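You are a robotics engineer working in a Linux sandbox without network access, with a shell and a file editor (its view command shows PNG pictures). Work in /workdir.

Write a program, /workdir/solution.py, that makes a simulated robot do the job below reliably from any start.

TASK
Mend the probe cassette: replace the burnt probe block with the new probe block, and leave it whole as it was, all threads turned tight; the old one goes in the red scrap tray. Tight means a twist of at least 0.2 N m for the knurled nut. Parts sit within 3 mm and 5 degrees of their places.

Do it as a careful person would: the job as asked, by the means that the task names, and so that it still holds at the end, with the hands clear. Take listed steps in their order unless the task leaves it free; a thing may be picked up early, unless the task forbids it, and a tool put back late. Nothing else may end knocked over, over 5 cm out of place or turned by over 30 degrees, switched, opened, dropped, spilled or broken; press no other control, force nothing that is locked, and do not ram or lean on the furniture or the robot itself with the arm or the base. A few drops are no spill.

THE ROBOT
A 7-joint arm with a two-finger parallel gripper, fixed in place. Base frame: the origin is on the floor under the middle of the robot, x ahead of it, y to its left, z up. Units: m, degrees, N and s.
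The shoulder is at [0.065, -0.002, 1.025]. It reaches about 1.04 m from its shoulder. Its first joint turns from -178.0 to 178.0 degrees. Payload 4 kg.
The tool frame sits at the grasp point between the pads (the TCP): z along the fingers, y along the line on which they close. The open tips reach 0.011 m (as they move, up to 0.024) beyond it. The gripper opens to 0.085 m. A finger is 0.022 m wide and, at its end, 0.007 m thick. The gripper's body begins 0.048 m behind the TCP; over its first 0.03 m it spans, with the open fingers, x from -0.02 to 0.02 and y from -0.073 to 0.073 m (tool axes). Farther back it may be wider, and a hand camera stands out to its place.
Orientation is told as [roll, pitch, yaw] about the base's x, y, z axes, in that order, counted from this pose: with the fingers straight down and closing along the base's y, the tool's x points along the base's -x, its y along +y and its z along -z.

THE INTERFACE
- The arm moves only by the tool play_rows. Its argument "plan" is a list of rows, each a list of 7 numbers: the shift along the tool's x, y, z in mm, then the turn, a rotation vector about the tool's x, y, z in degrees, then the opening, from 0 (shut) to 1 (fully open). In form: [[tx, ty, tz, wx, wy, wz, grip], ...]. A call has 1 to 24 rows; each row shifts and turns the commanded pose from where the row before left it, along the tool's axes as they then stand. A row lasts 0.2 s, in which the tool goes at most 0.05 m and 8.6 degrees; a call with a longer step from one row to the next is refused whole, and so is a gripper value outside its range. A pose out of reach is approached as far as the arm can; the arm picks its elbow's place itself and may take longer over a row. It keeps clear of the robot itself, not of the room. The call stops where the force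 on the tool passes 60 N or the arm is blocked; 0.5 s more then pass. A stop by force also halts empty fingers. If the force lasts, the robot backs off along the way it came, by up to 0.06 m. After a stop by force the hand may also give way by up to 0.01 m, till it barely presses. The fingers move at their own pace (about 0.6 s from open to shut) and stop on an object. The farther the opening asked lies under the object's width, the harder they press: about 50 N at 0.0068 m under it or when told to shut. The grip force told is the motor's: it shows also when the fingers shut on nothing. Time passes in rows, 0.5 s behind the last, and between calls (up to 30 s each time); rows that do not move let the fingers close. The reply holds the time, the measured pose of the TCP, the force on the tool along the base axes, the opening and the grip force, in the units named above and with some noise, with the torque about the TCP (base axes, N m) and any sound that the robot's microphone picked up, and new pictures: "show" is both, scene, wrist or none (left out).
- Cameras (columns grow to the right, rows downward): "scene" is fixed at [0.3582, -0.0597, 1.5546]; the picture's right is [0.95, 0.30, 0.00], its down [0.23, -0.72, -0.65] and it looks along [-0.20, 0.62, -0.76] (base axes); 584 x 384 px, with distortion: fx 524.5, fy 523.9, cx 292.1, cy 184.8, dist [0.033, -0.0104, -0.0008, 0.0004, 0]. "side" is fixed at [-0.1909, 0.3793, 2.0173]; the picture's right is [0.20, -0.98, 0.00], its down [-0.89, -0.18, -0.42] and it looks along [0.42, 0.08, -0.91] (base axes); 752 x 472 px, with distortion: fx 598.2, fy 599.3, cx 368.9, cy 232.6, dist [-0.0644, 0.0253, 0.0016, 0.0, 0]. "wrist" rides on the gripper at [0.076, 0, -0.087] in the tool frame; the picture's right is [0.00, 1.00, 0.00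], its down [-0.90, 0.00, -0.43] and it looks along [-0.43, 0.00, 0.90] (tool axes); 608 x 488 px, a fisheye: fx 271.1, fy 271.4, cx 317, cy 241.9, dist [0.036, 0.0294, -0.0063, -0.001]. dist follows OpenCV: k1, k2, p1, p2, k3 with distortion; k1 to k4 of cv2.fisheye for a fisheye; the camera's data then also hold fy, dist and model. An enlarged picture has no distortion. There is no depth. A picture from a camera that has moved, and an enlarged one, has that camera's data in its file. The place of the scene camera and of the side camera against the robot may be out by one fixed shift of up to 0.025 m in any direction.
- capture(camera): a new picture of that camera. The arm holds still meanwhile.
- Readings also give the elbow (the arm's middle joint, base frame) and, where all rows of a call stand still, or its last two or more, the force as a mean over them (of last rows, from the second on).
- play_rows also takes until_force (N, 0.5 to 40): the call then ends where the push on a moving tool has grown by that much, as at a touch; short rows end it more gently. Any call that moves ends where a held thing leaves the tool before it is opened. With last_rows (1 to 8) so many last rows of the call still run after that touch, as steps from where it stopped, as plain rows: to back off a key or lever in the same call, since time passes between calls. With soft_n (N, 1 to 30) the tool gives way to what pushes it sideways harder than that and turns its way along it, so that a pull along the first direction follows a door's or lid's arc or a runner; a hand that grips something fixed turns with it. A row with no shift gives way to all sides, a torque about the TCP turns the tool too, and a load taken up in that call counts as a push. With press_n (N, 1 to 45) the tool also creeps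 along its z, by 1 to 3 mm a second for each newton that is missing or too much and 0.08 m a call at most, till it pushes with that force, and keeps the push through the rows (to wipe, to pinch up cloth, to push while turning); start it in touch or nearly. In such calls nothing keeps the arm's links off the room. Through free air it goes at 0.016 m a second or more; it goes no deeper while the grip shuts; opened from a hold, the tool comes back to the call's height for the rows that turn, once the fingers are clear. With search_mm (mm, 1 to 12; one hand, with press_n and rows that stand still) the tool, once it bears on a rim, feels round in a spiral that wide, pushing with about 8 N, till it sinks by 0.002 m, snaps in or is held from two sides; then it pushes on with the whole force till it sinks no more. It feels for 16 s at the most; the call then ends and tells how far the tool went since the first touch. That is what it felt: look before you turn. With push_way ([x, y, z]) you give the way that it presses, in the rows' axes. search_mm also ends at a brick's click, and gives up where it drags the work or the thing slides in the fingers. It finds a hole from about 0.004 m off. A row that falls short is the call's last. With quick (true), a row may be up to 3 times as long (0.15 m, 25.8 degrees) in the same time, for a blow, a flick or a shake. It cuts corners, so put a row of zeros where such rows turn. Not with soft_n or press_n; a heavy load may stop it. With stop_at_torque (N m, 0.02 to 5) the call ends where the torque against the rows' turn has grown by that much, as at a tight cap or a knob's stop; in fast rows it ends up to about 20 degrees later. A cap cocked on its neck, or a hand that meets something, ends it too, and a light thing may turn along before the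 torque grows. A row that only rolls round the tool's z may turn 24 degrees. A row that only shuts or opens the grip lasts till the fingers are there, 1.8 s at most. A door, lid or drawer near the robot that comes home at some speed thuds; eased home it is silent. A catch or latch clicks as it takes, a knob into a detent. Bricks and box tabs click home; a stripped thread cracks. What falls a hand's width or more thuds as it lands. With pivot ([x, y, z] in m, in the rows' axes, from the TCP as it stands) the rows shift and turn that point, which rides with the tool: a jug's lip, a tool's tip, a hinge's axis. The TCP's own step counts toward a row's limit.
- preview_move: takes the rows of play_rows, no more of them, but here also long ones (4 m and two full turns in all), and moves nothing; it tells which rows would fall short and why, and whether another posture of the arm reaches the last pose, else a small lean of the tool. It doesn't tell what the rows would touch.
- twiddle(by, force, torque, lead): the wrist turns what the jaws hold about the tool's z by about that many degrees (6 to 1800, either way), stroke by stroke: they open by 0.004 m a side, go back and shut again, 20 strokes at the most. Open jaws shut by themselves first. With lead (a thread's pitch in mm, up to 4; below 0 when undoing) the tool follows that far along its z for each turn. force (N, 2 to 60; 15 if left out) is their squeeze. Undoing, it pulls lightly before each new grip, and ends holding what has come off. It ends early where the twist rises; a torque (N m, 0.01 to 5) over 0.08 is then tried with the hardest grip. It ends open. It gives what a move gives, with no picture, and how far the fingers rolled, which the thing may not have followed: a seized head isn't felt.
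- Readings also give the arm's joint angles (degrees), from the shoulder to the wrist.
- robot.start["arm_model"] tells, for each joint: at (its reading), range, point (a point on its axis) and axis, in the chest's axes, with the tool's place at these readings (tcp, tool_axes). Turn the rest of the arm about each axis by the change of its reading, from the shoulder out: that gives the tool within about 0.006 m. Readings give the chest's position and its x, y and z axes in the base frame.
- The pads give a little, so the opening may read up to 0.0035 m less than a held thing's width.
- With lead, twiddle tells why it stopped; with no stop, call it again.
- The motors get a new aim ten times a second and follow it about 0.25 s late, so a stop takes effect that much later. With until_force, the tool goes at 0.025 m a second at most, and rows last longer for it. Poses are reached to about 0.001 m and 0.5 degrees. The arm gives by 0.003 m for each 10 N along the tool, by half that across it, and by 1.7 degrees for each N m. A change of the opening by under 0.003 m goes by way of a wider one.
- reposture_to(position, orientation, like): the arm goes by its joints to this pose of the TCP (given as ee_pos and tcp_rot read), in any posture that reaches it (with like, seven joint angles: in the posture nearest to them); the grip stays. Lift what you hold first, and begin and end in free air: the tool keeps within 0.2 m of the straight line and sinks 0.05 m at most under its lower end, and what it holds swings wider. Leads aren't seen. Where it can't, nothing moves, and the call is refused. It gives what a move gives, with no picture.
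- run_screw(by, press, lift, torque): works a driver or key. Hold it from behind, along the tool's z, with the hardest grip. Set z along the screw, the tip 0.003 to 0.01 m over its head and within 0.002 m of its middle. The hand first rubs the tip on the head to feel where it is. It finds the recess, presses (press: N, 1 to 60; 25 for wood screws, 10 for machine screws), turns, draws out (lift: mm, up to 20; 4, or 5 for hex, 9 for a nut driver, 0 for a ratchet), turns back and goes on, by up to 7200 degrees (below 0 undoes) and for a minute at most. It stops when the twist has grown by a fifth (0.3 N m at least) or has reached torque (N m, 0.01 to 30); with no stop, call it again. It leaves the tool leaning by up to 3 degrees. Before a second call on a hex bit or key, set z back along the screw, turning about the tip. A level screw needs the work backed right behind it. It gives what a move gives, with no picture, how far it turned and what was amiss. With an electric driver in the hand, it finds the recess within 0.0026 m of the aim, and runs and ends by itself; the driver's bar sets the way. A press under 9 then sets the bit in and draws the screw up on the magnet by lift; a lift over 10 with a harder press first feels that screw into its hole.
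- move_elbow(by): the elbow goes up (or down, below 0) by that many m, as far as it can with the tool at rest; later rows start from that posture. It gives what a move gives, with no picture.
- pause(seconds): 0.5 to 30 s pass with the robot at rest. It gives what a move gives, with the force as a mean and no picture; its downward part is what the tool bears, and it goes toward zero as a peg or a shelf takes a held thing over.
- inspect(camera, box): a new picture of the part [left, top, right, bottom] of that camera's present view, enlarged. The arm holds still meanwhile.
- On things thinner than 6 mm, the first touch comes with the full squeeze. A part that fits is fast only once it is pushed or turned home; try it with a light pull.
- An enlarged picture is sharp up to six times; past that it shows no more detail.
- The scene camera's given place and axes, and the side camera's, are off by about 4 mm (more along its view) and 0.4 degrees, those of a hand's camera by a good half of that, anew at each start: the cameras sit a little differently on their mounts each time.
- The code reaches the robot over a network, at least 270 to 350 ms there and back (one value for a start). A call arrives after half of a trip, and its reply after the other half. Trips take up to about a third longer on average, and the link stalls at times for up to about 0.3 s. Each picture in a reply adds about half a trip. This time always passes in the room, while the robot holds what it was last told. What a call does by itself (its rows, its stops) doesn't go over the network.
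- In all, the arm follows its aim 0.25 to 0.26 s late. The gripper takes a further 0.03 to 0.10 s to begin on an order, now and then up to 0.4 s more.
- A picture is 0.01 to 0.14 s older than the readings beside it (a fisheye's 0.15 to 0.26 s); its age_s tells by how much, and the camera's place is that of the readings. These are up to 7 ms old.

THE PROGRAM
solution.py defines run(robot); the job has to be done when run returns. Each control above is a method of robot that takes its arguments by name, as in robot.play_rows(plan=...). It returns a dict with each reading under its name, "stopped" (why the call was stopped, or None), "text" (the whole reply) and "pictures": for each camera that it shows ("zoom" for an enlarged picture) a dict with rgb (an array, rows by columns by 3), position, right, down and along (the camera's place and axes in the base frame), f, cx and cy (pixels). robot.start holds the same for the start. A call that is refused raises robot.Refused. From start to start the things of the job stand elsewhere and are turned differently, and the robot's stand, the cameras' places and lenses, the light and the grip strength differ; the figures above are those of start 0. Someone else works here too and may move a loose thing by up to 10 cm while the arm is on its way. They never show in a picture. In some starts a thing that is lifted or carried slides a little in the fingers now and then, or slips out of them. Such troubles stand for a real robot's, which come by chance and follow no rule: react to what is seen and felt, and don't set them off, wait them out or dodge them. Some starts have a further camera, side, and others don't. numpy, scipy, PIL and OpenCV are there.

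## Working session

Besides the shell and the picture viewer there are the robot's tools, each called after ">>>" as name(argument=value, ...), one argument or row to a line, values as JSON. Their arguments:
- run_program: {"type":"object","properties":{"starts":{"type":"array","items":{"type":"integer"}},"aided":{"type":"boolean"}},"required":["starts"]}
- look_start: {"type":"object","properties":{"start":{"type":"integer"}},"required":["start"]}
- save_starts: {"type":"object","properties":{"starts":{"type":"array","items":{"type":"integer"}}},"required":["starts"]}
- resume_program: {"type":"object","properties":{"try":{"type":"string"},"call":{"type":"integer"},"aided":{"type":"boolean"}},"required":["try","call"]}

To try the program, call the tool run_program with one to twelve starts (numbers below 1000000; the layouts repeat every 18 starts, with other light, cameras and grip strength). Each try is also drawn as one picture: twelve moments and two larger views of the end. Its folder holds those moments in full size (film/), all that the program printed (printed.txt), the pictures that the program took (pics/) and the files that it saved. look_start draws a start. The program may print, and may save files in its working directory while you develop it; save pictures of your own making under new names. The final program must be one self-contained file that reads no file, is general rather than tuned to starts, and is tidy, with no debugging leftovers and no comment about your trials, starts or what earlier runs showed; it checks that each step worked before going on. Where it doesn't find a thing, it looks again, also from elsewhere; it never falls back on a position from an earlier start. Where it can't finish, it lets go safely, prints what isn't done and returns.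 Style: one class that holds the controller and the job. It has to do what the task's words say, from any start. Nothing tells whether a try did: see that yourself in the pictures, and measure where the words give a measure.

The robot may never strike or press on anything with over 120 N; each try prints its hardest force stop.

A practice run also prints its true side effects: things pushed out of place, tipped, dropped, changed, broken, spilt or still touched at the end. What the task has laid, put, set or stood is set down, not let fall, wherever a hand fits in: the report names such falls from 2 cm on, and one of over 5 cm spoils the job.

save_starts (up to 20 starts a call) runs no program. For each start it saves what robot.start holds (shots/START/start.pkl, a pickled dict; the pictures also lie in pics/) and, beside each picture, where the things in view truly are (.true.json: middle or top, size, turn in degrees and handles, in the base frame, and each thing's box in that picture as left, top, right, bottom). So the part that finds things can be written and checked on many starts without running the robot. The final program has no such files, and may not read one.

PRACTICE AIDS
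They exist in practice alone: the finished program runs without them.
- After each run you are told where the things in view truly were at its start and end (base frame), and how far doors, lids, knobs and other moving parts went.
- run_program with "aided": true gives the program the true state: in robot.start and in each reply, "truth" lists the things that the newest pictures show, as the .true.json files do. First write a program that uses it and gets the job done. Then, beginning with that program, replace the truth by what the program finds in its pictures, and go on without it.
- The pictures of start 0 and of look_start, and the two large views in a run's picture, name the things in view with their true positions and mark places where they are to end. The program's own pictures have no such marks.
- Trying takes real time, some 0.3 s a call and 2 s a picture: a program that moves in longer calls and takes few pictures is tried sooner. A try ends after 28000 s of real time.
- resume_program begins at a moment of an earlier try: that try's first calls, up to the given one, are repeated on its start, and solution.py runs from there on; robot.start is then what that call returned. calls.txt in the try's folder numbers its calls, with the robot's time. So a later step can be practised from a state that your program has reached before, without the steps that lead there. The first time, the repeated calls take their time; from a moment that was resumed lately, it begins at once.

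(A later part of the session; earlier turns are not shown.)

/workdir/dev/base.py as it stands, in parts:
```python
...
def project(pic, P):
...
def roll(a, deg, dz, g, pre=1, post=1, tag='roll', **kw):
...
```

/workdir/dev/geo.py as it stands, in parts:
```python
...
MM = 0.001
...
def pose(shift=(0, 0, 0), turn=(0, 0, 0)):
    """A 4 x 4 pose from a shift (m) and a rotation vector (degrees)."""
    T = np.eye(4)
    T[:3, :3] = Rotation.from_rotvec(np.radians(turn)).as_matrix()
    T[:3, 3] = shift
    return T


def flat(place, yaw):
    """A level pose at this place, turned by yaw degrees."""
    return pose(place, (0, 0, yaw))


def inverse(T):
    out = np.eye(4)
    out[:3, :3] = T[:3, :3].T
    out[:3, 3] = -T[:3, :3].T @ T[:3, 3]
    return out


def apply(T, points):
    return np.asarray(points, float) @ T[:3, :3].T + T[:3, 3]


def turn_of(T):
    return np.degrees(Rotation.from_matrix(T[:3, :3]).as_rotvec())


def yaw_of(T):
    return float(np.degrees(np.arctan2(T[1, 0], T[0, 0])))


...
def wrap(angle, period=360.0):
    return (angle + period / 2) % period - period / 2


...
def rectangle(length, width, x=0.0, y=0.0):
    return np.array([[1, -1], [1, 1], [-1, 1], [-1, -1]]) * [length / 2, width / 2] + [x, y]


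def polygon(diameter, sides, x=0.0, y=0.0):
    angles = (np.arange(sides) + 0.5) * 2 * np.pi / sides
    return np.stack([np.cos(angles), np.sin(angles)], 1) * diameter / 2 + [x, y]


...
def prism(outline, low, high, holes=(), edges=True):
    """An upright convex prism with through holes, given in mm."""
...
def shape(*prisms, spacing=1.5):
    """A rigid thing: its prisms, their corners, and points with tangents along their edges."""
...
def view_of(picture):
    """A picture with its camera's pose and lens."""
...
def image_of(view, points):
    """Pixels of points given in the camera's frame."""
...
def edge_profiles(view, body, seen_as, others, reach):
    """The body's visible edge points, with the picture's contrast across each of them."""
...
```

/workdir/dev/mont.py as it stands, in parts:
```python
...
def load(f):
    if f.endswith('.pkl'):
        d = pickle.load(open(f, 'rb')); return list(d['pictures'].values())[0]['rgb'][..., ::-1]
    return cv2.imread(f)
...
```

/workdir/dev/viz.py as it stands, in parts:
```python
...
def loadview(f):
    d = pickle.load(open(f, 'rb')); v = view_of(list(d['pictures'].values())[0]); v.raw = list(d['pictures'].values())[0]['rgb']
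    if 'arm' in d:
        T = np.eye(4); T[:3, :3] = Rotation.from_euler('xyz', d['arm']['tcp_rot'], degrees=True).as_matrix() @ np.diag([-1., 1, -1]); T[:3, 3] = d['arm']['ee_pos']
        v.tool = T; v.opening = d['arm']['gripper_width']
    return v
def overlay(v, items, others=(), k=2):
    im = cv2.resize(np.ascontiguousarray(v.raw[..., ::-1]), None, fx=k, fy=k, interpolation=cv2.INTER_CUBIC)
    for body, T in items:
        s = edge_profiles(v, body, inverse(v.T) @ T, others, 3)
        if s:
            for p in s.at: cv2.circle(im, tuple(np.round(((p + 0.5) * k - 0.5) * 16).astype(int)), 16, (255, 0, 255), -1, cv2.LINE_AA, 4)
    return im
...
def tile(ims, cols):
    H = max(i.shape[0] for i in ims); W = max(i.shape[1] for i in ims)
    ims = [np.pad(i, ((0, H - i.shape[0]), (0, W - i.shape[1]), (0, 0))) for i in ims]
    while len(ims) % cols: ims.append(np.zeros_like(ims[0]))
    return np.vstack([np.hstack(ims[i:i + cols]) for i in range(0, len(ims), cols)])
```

```bash
cd /workdir/dev; cat > dims.py <<'EOF'
from viz import *
np.set_printoptions(suppress=True, linewidth=160)
def fit_dims(views, make, dims, free, place, spread, widths=(6, 4, 2.5, 1.5, 1, 1, 1), others=lambda v: ()):
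    """make(dims, view) -> shape"""
    n = len(spread); spread = np.r_[spread, [1.0] * len(free)]; x = np.zeros(len(spread))
    def dd(x): d = dict(dims); d.update({k: dims[k] + x[n + i] for i, k in enumerate(free)}); return d
    for width in widths:
        S = []
        for v in views:
            b = make(dd(x), v); L = np.concatenate([p.lines for p in b.prisms])
            cnt = [max(1, int(np.linalg.norm(q - p) / MM)) for p, q in L]
            idx = np.repeat(np.arange(len(L)), cnt); fr = np.concatenate([(np.arange(c) + .5) / c for c in cnt])
            b.points = L[idx, 0] + (L[idx, 1] - L[idx, 0]) * fr[:, None]; t = L[idx, 1] - L[idx, 0]; b.tangents = t / np.linalg.norm(t, axis=1, keepdims=True)
            s = edge_profiles(v, b, place(x, v), others(v), int(2.5 * width + 2))
            look = {tuple(p): i for i, p in enumerate(b.points)}; k = np.array([look[tuple(p)] for p in s.points])
            s.idx, s.fr = idx[k], fr[k]; S.append(s)
        def off(y):
            o = []
            for s in S:
                L = np.concatenate([p.lines for p in make(dd(y), s.view).prisms])
                P = L[s.idx, 0] + (L[s.idx, 1] - L[s.idx, 0]) * s.fr[:, None]
                o.append(np.sum((image_of(s.view, apply(place(y, s.view), P)) - s.at) * s.across, 1))
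            return np.concatenate(o)
        slope = np.stack([off(x + .01 * st) * 100 for st in np.diag(spread)], 1)
        steps, contrast = S[0].steps, np.vstack([s.contrast for s in S])
        peak = np.zeros_like(contrast, bool); peak[:, 1:-1] = (contrast[:, 1:-1] >= contrast[:, :-2]) & (contrast[:, 1:-1] > contrast[:, 2:])
        left, right = np.roll(contrast, 1, 1), np.roll(contrast, -1, 1)
        where = steps + 0.25 * (right - left) / np.maximum(2 * contrast - left - right, 1e-6) * peak
        strength = peak * contrast ** 2 / (contrast ** 2 + 0.06 ** 2); move = np.zeros(len(x))
        for _ in range(8):
            pull = strength * np.exp(-0.5 * ((where - (slope @ move)[:, None]) / width) ** 2); total = pull.sum(1)
            aim = (pull * where).sum(1) / (total + 1e-9); weight = total / (total + 0.3) / (4 * width ** 2)
            move = np.linalg.solve(slope.T @ (slope * weight[:, None]) + np.eye(len(x)), slope.T @ (weight * aim) - x / spread)
        x = x + move * spread
    print('support', np.mean((peak & (np.abs(where - (slope @ move)[:, None]) < 1.3) & (contrast > 0.03)).any(1)))
    return x[:n], dd(x)
EOF
cat > m3.py <<'EOF'
from dims import *
R = '/workdir/runs/008_start8/'
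vs = [loadview(R + n + '.pkl') for n in ['open0', 'open1', 'open2', 'pocket0', 'pocket1', 'pocket2']]
for v in vs: print(np.round((inverse(v.tool) @ v.told)[:3, 3] * 1000, 1), np.round(turn_of(inverse(v.tool) @ v.told), 2))
def block(d, u, z): return [prism(rectangle(20, 32, u), z, z + d['bh']), prism(rectangle(d['nl'], d['nw'], u), z + d['bh'], z + d['nh'])]
def make(d, v):
    return shape(prism(rectangle(d['L'], d['W']), 0, d['H']), *[prism(rectangle(d['pl'], d['pw'], u), d['H'], d['ph'], [rectangle(d['il'], d['iw'], u)]) for u in (-36, 0, 36)], *block(d, -36, 14), *block(d, 36, 14), spacing=100)
P = flat([0.488, 0.26, 0.74], -90)
def place(x, v): return inverse(v.told @ pose(x[:3], x[3:6])) @ P @ flat([x[6], x[7], 0], x[8])
d0 = dict(L=197, W=78, H=14, pl=29, pw=41, ph=21, il=21.5, iw=33.5, bh=24, nl=12, nw=24, nh=30)
x, d = fit_dims(vs, make, d0, [k for k in d0 if k != 'H'], place, [.003] * 3 + [.4] * 3 + [.002, .002, 1], widths=(10, 8, 6, 4, 2.5, 1.5, 1, 1, 1))
print(np.round(x * ([1000] * 3 + [1] * 3 + [1000, 1000, 1]), 2), {k: round(float(v), 2) for k, v in d.items()})
D = pose(x[:3], x[3:6]); C = P @ flat([x[6], x[7], 0], x[8]); pickle.dump((D, C), open('/tmp/cal.pkl', 'wb'))
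b = make(d, None); b = shape(*b.prisms)
for v in vs: v.T = v.told @ D
ims = [overlay(v, [(b, C)], k=1.4) for v in (vs[0], vs[3])]
# new block
vs = [loadview(R + n + '.pkl') for n in ['blk0', 'blk1', 'blk2']]
for v in vs: v.T = v.told @ D
P = flat([0.443, 0.413, 0.74], -52)
def make(d, v): return shape(prism(rectangle(d['l'], d['w']), 0, d['bh']), prism(rectangle(d['nl'], d['nw']), d['bh'], d['nh']), prism(rectangle(d['tl'], d['tw']), d['nh'], d['th']), spacing=100)
d0 = dict(l=20, w=32, bh=24, nl=12, nw=24, nh=29, tl=9, tw=21, th=31)
x, d = fit_dims(vs, make, d0, list(d0), lambda x, v: inverse(v.T) @ P @ flat(x[:3], x[3]), [.002, .002, .002, 1], widths=(10, 8, 6, 4, 2.5, 1.5, 1, 1, 1))
print(x, {k: round(float(v), 2) for k, v in d.items()})
ims.append(overlay(vs[0], [(shape(*make(d, 0).prisms), P @ flat(x[:3], x[3]))], k=1.4))
vs = [loadview(R + n + '.pkl') for n in ['nutb0', 'nutb1', 'nutb2']]
for v in vs: v.T = v.told @ D
P = flat([0.620, 0.421, 0.74], 0)
def make(d, v): return shape(prism(polygon(d['D'], 12), d['lo'], d['hi'], [polygon(d['h'], 12)]), spacing=100)
d0 = dict(D=26, lo=6, hi=18, h=6.6)
x, d = fit_dims(vs, make, d0, list(d0), lambda x, v: inverse(v.T) @ P @ flat([x[0], x[1], 0], x[2]), [.002, .002, 1], widths=(10, 8, 6, 4, 2.5, 1.5, 1, 1, 1))
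print(x, {k: round(float(v), 2) for k, v in d.items()})
ims.append(overlay(vs[0], [(shape(*make(d, 0).prisms), P @ flat([x[0], x[1], 0], x[2]))], k=1.4))
cv2.imwrite('/tmp/a.png', tile(ims, 2))
EOF
python3 m3.py
```

```text
[ 75.6  -0.4 -87.1] [-20.01 -20.    88.37]
[ 76.    0.3 -87.4] [-19.97 -19.93  88.47]
[ 75.6   0.5 -87.2] [-20.02 -19.95  88.42]
[ 75.6  -0.4 -87.1] [-20.01 -20.    88.37]
[ 76.    0.3 -87.4] [-19.97 -19.92  88.47]
[ 75.7   0.4 -87.1] [-20.01 -19.94  88.42]
support 0.8582107261509255
[ 2.49 -2.79 -1.14 -0.47 -0.5   1.04 -0.45 -0.01 -1.12] {'L': 196.95, 'W': 78.95, 'H': 14.0, 'pl': 28.85, 'pw': 40.74, 'ph': 20.62, 'il': 21.59, 'iw': 33.41, 'bh': 23.86, 'nl': 11.65, 'nw': 23.96, 'nh': 29.88}
support 0.7152263374485597
[-0.00008814  0.00029157  0.00030814 -1.05755655] {'l': 20.21, 'w': 31.8, 'bh': 23.72, 'nl': 11.97, 'nw': 24.3, 'nh': 25.05, 'tl': 8.91, 'tw': 21.47, 'th': 31.63}
support 0.744927536231884
[ 0.00004559  0.00027036 -0.92415769] {'D': 25.9, 'lo': 7.23, 'hi': 18.41, 'h': 6.95}
```

View /tmp/a.png

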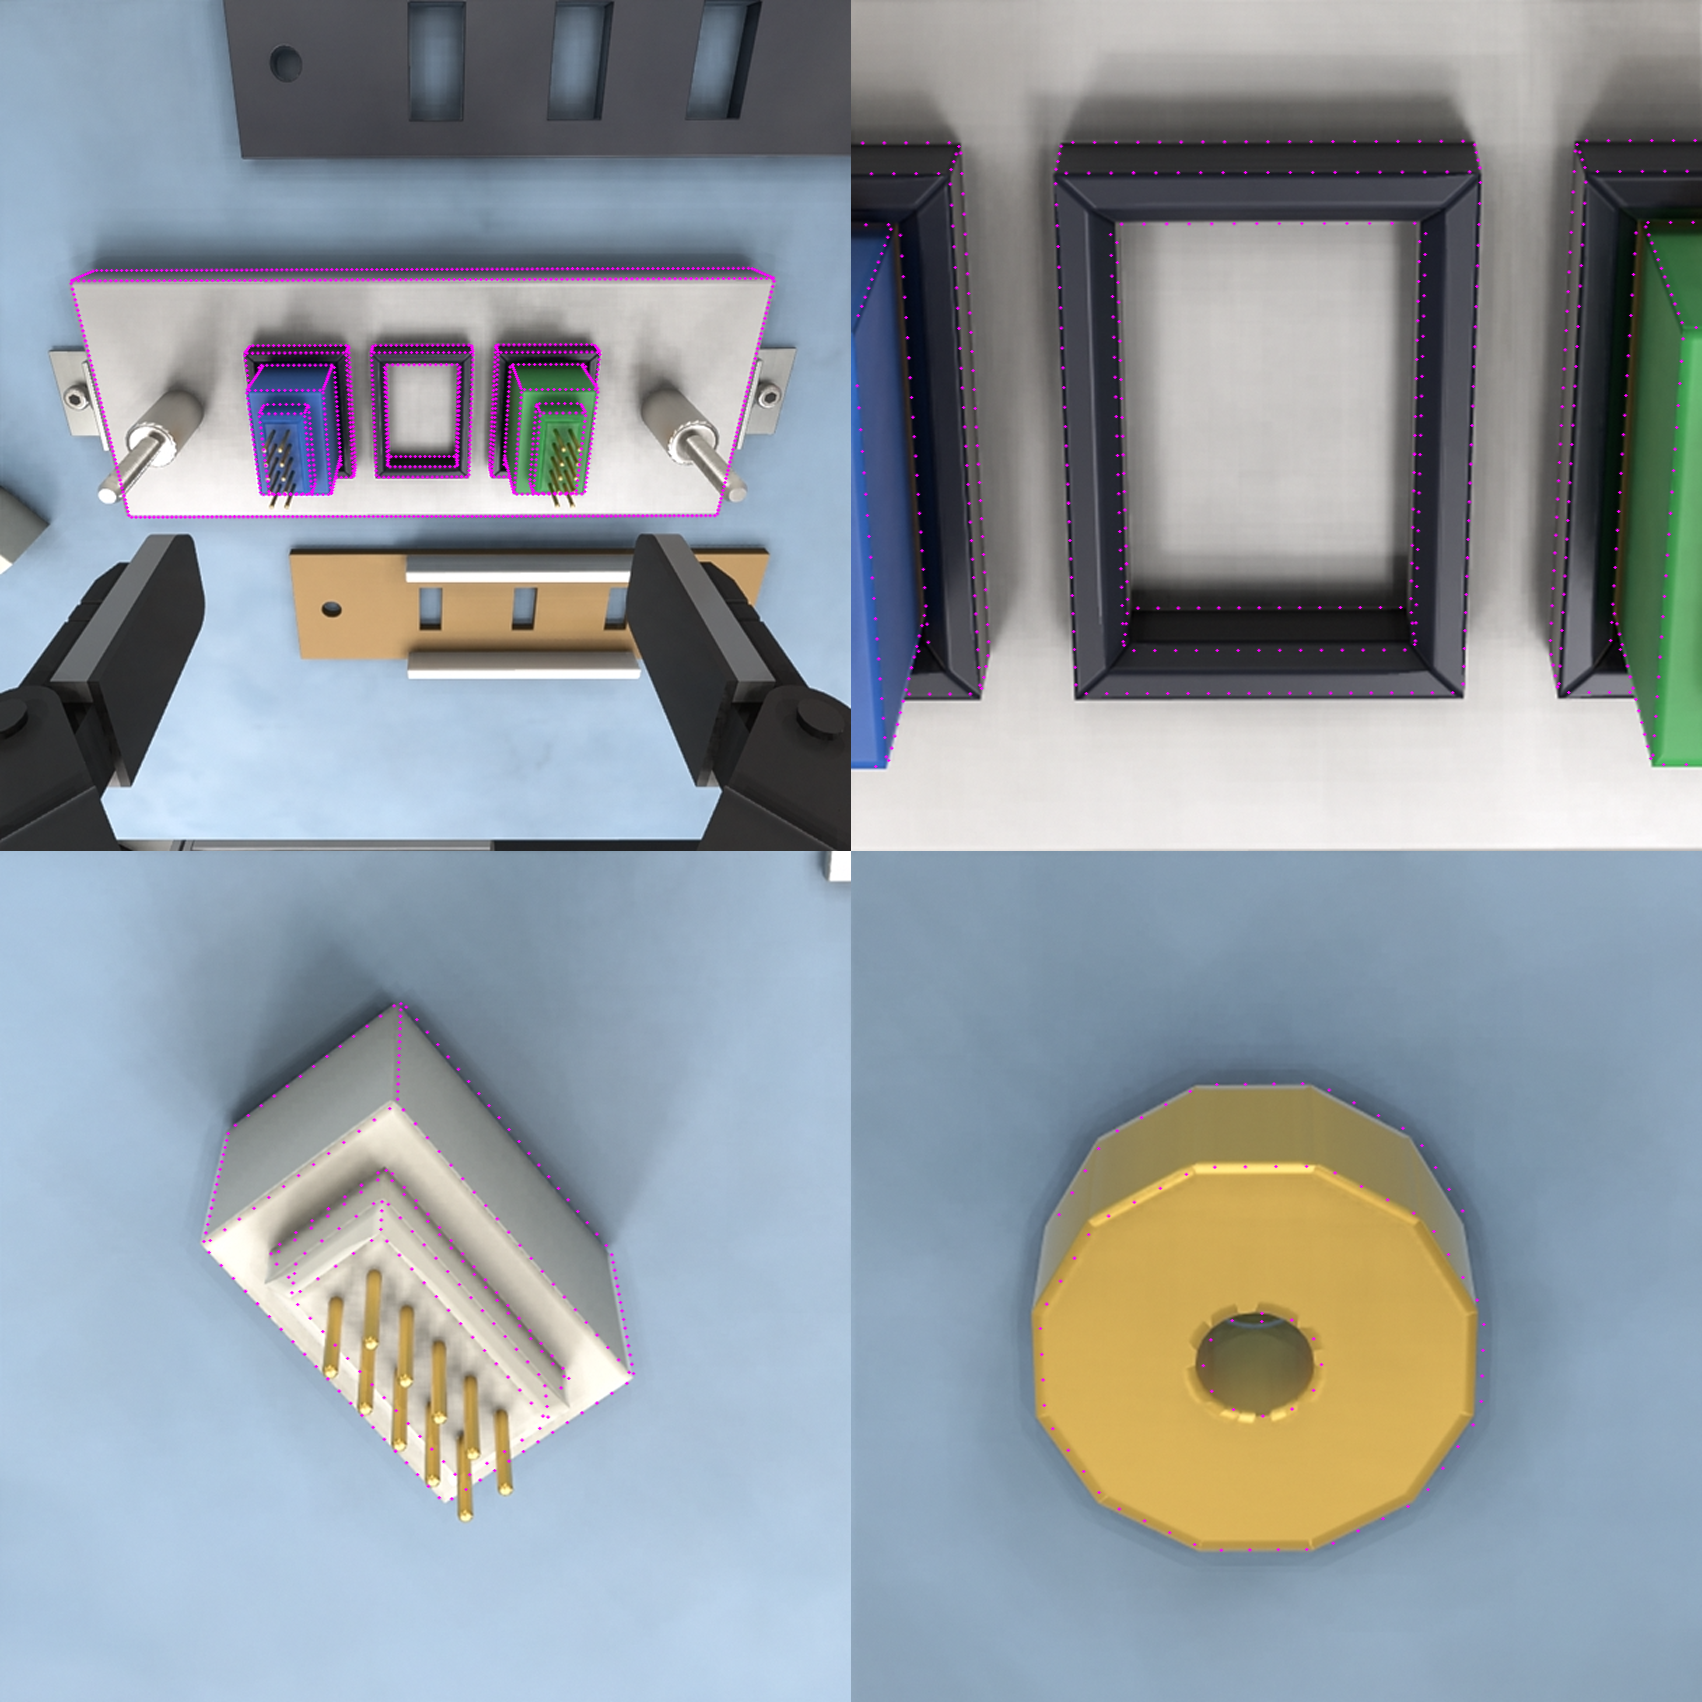

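```bash
cd /workdir/dev; cat > m4.py <<'EOF'
from viz import *
import glob, os
np.set_printoptions(suppress=True, linewidth=160)
fs = sorted(glob.glob('/workdir/runs/008_start8/*.pkl'), key=os.path.getmtime)
vs = [(os.path.basename(f), loadview(f)) for f in fs]
A = np.vstack([np.c_[v.tool[:3, :3], np.eye(3)[:, :2]] for n, v in vs]); b = np.concatenate([v.told[:3, 3] - v.tool[:3, 3] for n, v in vs])
x = np.linalg.lstsq(A, b, rcond=None)[0]; print(x * 1000)
for n, v in vs: print(n.ljust(16), np.round(v.tool[:3, 3], 3), round(wrap(yaw_of(v.tool) - 180)), np.round((v.told[:3, 3] - apply(v.tool, x[:3])) * 1000, 2), np.round(turn_of(inverse(v.tool) @ v.told), 2))
for s in range(18):
    d = pickle.load(open(f'/workdir/shots/{s}/start.pkl', 'rb')); v = view_of(d['pictures']['wrist'])
    T = np.eye(4); T[:3, :3] = Rotation.from_euler('xyz', d['tcp_rot'], degrees=True).as_matrix() @ np.diag([-1., 1, -1]); T[:3, 3] = d['ee_pos']
    M = inverse(T) @ v.told
    print(s, np.round(M[:3, 3] * 1000, 1), np.round(turn_of(M), 2), np.round((np.array(d['arm_model']['tcp']) + d['chest position'] - d['ee_pos']) * 1000, 1), v.K[0, 0], v.K[0, 2], v.K[1, 2], v.dist)
EOF
python3 m4.py
```

```text
[ 75.65021939  -0.05560045 -87.27576536   0.01571496   0.40214581]
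old_hand.pkl     [0.489 0.26  0.837] -90 [ 0.17  0.3  -0.24] [-19.94 -20.04  88.44]
tray0.pkl        [0.579 0.032 0.838] -90 [0.01 0.3  0.36] [-19.94 -19.98  88.4 ]
tray1.pkl        [0.56 0.05 0.84] 180 [-0.05  0.53  0.03] [-20.01 -20.02  88.41]
open0.pkl        [0.487 0.261 0.842] 180 [-0.05  0.36 -0.18] [-20.01 -20.    88.37]
pocket0.pkl      [0.487 0.261 0.842] 180 [-0.05  0.36 -0.18] [-20.01 -20.    88.37]
open1.pkl        [0.49  0.261 0.841] -90 [0.4  0.3  0.09] [-19.97 -19.93  88.47]
pocket1.pkl      [0.49  0.261 0.841] -90 [0.4  0.3  0.09] [-19.97 -19.92  88.47]
open2.pkl        [0.489 0.26  0.841] 0 [ 0.06  0.56 -0.11] [-20.02 -19.95  88.42]
pocket2.pkl      [0.489 0.26  0.841] 0 [-0.04  0.46 -0.21] [-20.01 -19.94  88.42]
nutb0.pkl        [0.623 0.419 0.803] 0 [0.15 0.31 0.12] [-19.97 -19.95  88.4 ]
nutb1.pkl        [0.622 0.421 0.8  ] -90 [ 0.11  0.2  -0.01] [-19.92 -20.    88.43]
nutb2.pkl        [0.622 0.42  0.802] 180 [-0.2   0.43  0.19] [-19.96 -20.    88.39]
blk0.pkl         [0.443 0.413 0.822] 180 [0.35 0.31 0.12] [-19.94 -19.98  88.39]
blk1.pkl         [0.446 0.414 0.821] -90 [-0.12  0.36  0.16] [-19.99 -19.94  88.45]
blk2.pkl         [0.445 0.413 0.821] -10 [-0.13  0.35 -0.14] [-20.03 -20.02  88.39]
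new_hand.pkl     [0.446 0.413 0.845] -52 [-0.16  0.65 -0.31] [-19.98 -20.03  88.43]
new_over.pkl     [0.488 0.259 0.801] -90 [0.06 0.75 0.06] [-19.97 -19.99  88.44]
ret_hand.pkl     [0.578 0.22  0.837] -91 [-0.25  0.45  0.19] [-19.97 -19.9   88.39]
ret_down.pkl     [0.489 0.26  0.802] -90 [0.05 0.5  0.16] [-20.02 -19.95  88.4 ]
guide_hand.pkl   [0.398 0.219 0.835] -90 [-0.09  0.5  -0.04] [-20.01 -19.96  88.38]
guide_down.pkl   [0.488 0.26  0.808] -90 [-0.39  0.5  -0.04] [-20.04 -19.96  88.39]
nut_over.pkl     [0.488 0.334 0.836] -30 [ 0.17  0.4  -0.31] [-19.97 -19.95  88.41]
nut_on.pkl       [0.489 0.334 0.832] -30 [-0.01  0.06  0.19] [-20.01 -19.89  88.44]
0 [ 75.2  -0.4 -87.4] [-19.96 -20.04  88.47] [0.1 0.1 0. ] 271.1 317.0 241.9 [ 0.036   0.0294 -0.0063 -0.001 ]
1 [ 76.3  -0.1 -87.4] [-20.09 -19.95  88.4 ] [0.1 0.  0.1] 271.1 317.0 241.9 [ 0.036   0.0294 -0.0063 -0.001 ]
2 [ 76.3  -0.1 -87.2] [-19.88 -20.1   88.49] [ 0.   0.  -0.2] 271.1 317.0 241.9 [ 0.036   0.0294 -0.0063 -0.001 ]
3 [ 75.5  -0.4 -87.3] [-20.02 -20.11  88.39] [ 0.  -0.2  0. ] 271.1 317.0 241.9 [ 0.036   0.0294 -0.0063 -0.001 ]
4 [ 75.8   0.1 -87.5] [-19.98 -19.98  88.36] [0.  0.  0.1] 271.1 317.0 241.9 [ 0.036   0.0294 -0.0063 -0.001 ]
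5 [ 75.2   0.  -87.4] [-20.09 -19.8   88.38] [-0.1 -0.2  0.2] 271.1 317.0 241.9 [ 0.036   0.0294 -0.0063 -0.001 ]
6 [ 75.8  -0.3 -87.2] [-19.93 -20.03  88.39] [ 0.1 -0.2 -0.2] 271.1 317.0 241.9 [ 0.036   0.0294 -0.0063 -0.001 ]
7 [ 76.1   0.2 -87.2] [-20.12 -19.91  88.37] [ 0.   0.2 -0. ] 271.1 317.0 241.9 [ 0.036   0.0294 -0.0063 -0.001 ]
8 [ 75.6   0.5 -87.3] [-20.02 -19.96  88.43] [0. 0. 0.] 271.1 317.0 241.9 [ 0.036   0.0294 -0.0063 -0.001 ]
9 [ 76.1  -0.2 -87.4] [-19.91 -19.88  88.39] [-0.3 -0.4  0.2] 271.1 317.0 241.9 [ 0.036   0.0294 -0.0063 -0.001 ]
10 [ 76.2   0.1 -87.4] [-19.99 -20.15  88.28] [0.1 0.2 0. ] 271.1 317.0 241.9 [ 0.036   0.0294 -0.0063 -0.001 ]
11 [ 75.3   0.5 -87.5] [-20.07 -19.97  88.34] [ 0.1 -0.1 -0. ] 271.1 317.0 241.9 [ 0.036   0.0294 -0.0063 -0.001 ]
12 [ 75.4   0.3 -87.3] [-19.92 -20.    88.37] [-0.2  0.1  0. ] 271.1 317.0 241.9 [ 0.036   0.0294 -0.0063 -0.001 ]
13 [ 76.4   0.1 -87.7] [-19.95 -19.98  88.42] [0.  0.1 0.4] 271.1 317.0 241.9 [ 0.036   0.0294 -0.0063 -0.001 ]
14 [ 76.   -0.1 -87.1] [-19.93 -19.88  88.39] [ 0.   0.1 -0. ] 271.1 317.0 241.9 [ 0.036   0.0294 -0.0063 -0.001 ]
15 [ 75.3  -0.5 -87.3] [-20.   -20.03  88.44] [ 0.  -0.2 -0.1] 271.1 317.0 241.9 [ 0.036   0.0294 -0.0063 -0.001 ]
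16 [ 75.8   0.5 -87.3] [-20.01 -19.92  88.35] [-0.2 -0.1 -0.1] 271.1 317.0 241.9 [ 0.036   0.0294 -0.0063 -0.001 ]
17 [ 76.3   0.6 -87. ] [-19.99 -20.07  88.38] [-0.4  0.2 -0.1] 271.1 317.0 241.9 [ 0.036   0.0294 -0.0063 -0.001 ]
```

```bash
cd /workdir/dev; cat > m5.py <<'EOF'
from viz import *
import json
np.set_printoptions(suppress=True, linewidth=200, precision=2)
def ch(c): c = np.asarray(c, float) + 6; return np.array([np.log(c[0] / c[1]), np.log(c[2] / c[1]), c[1]])
for s in range(18):
    d = pickle.load(open(f'/workdir/shots/{s}/start.pkl', 'rb'))
    th = {t['name']: t for c in ('scene', 'side', 'wrist') for t in json.load(open(f'/workdir/shots/{s}/pics/000_{c}.true.json'))['things']}
    C = flat(th['guide plate']['centre'], th['guide plate']['yaw'])
    for cam in ('scene', 'wrist'):
        v = view_of(d['pictures'][cam]); g = v.rgb
        L = np.log(g + 6); w = L[..., 0] - L[..., 2]; ok = g[..., 1] > 50
        bench = np.median(g[ok & (w < np.percentile(w[ok], 15))], 0)
        a, b = L[..., 0] - L[..., 1], L[..., 2] - L[..., 1]
        px = project(v, C[:3, 3])[0]; Y, X = np.mgrid[:g.shape[0], :g.shape[1]]; near = np.hypot(X - px[0], Y - px[1]) < 45
        m = near & (w > 0.35) & (a < 0.6) & ok
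        r = (a > 0.7) & (g[..., 0] > 70)
        print(s, cam, ch(bench), 'brown', ch(np.median(g[m], 0)) if m.sum() > 20 else None, 'red', ch(np.median(g[r], 0)) if r.sum() > 20 else None, end=' | ')
    print()
def reach_of(width): return float(np.interp(width, [0.025, 0.038, 0.051, 0.068, 0.085], [0.0239, 0.0227, 0.0208, 0.0167, 0.011]))
def hand(width):
    half, tip = width / 2 / MM, reach_of(width) / MM
    parts = [prism(rectangle(76, 90), -150, -50)]
    for s in (-1, 1):
        parts += [prism(rectangle(22, 7.5, 0, s * (half + 3.75)), tip - 38, tip), prism(rectangle(16, 15, 0, s * (half + 7.5)), tip - 38, tip - 9)]
        inner = min(half, 12); outer = 52 + half / 2
        parts += [prism(rectangle(40, outer - inner, 0, s * (outer + inner) / 2), -50, tip - 50), prism(rectangle(40, outer - half, 0, s * (outer + half) / 2), tip - 50, tip - 33)]
    return shape(*parts, spacing=1)
D, C = pickle.load(open('/tmp/cal.pkl', 'rb'))
D = pose([0.0012, -0.0038, -0.0017], [-0.85, 0, 0])
ims = []
for f in ['007_start8/noret1', '007_start8/guide_grip', '008_start8/nut_over', '004_start8/nut1', '002_start8/w0']:
    v = loadview(f'/workdir/runs/{f}.pkl'); M = pose([0.0757, 0, -0.0873], [-19.98, -19.98, 88.41])
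    v.tool = v.told @ inverse(M); v.T = v.told @ D
    ims.append(overlay(v, [(hand(v.opening or (0.0428 if 'nut1' in f else 0.085)), v.tool)], k=1))
cv2.imwrite('/tmp/a.png', tile(ims, 3))
EOF
python3 m5.py
```

```text
0 scene [ -0.15   0.09 154.77] brown [  0.22  -0.4  119.96] red [ 0.83 -0.13 72.48] | 0 wrist [ -0.14   0.05 194.55] brown [  0.2   -0.43 133.1 ] red [ 0.83 -0.15 82.39] | 
1 scene [ -0.2    0.17 131.91] brown [  0.21  -0.35 101.48] red [ 0.92 -0.06 53.36] | 1 wrist [ -0.23   0.17 180.68] brown [  0.14  -0.32 142.02] red [ 0.75 -0.03 84.13] | 
2 scene [ -0.17   0.15 105.74] brown [ 0.22 -0.37 78.91] red [ 0.93 -0.1  46.68] | 2 wrist [ -0.23   0.16 134.22] brown [  0.17  -0.32 101.93] red [ 0.84 -0.05 62.48] | 
3 scene [ -0.26   0.23 126.97] brown [  0.14  -0.27 101.62] red [ 0.73  0.02 67.19] | 3 wrist [ -0.25   0.19 143.53] brown [  0.15  -0.31 105.46] red [ 0.82 -0.03 62.87] | 
4 scene [ -0.22   0.18 118.78] brown [ 0.18 -0.34 88.63] red [ 0.85 -0.05 51.33] | 4 wrist [ -0.18   0.13 139.36] brown [  0.2   -0.32 106.71] red [ 0.81 -0.07 65.23] | 
5 scene [ -0.15   0.13 146.05] brown [  0.25  -0.36 103.59] red [ 0.9  -0.08 60.62] | 5 wrist [ -0.13   0.13 171.91] brown [  0.22  -0.33 122.41] red [ 0.83 -0.07 77.4 ] | 
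6 scene [ -0.18   0.15 122.54] brown [ 0.21 -0.36 93.77] red [ 0.91 -0.09 51.48] | 6 wrist [ -0.25   0.17 167.37] brown [  0.14  -0.32 128.08] red [ 0.71 -0.02 86.48] | 
7 scene [ -0.15   0.12 156.14] brown [  0.22  -0.37 127.67] red [ 0.82 -0.09 78.72] | 7 wrist [ -0.14   0.12 191.14] brown [  0.21  -0.36 142.24] red [ 0.8  -0.08 85.84] | 
8 scene [ -0.19   0.1  158.95] brown [  0.2   -0.4  118.14] red [ 0.9  -0.12 69.4 ] | 8 wrist [ -0.15   0.13 187.21] brown [  0.21  -0.37 124.73] red [ 0.83 -0.14 76.37] | 
9 scene [ -0.24   0.17 146.16] brown [  0.15  -0.3  111.6 ] red [ 0.78 -0.03 65.64] | 9 wrist [ -0.18   0.12 200.73] brown [  0.18  -0.36 148.14] red [ 0.77 -0.08 91.87] | 
10 scene [ -0.12   0.06 108.3 ] brown [ 0.25 -0.43 83.58] red [ 0.85 -0.16 51.11] | 10 wrist [ -0.21   0.14 146.66] brown [  0.19  -0.35 114.28] red [ 0.84 -0.08 65.63] | 
11 scene [ -0.19   0.12 117.12] brown [ 0.2  -0.38 88.3 ] red [ 0.85 -0.11 50.66] | 11 wrist [ -0.2    0.12 149.24] brown [  0.19  -0.36 110.63] red [ 0.8  -0.08 69.58] | 
12 scene [ -0.23   0.18 120.02] brown [ 0.18 -0.35 83.41] red [ 0.85 -0.06 49.23] | 12 wrist [ -0.21   0.15 163.44] brown [  0.2   -0.35 114.99] red [ 0.87 -0.08 66.36] | 
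13 scene [ -0.19   0.12 139.37] brown [  0.2   -0.34 116.03] red [ 0.8  -0.07 70.77] | 13 wrist [ -0.19   0.15 196.2 ] brown [  0.16  -0.29 158.46] red [ 0.77 -0.04 92.78] | 
14 scene [ -0.21   0.12 139.52] brown [  0.17  -0.36 116.22] red [ 0.8  -0.09 65.08] | 14 wrist [ -0.14   0.12 189.8 ] brown [  0.21  -0.36 140.93] red [ 0.81 -0.09 84.17] | 
15 scene [ -0.15   0.11 134.37] brown [  0.25  -0.39 100.05] red [ 0.89 -0.11 56.19] | 15 wrist [ -0.16   0.13 195.16] brown [  0.19  -0.35 137.15] red [ 0.79 -0.07 81.65] | 
16 scene [ -0.22   0.22 115.43] brown [ 0.18 -0.29 89.76] red [ 0.87 -0.01 52.14] | 16 wrist [ -0.2    0.21 150.43] brown [  0.19  -0.25 114.49] red [ 0.84  0.01 68.87] | 
17 scene [ -0.19   0.17 115.96] brown [ 0.2  -0.34 93.56] red [ 0.91 -0.07 51.03] | 17 wrist [ -0.23   0.21 157.3 ] brown [  0.16  -0.26 135.45] red [ 0.78  0.02 78.15] | 
```

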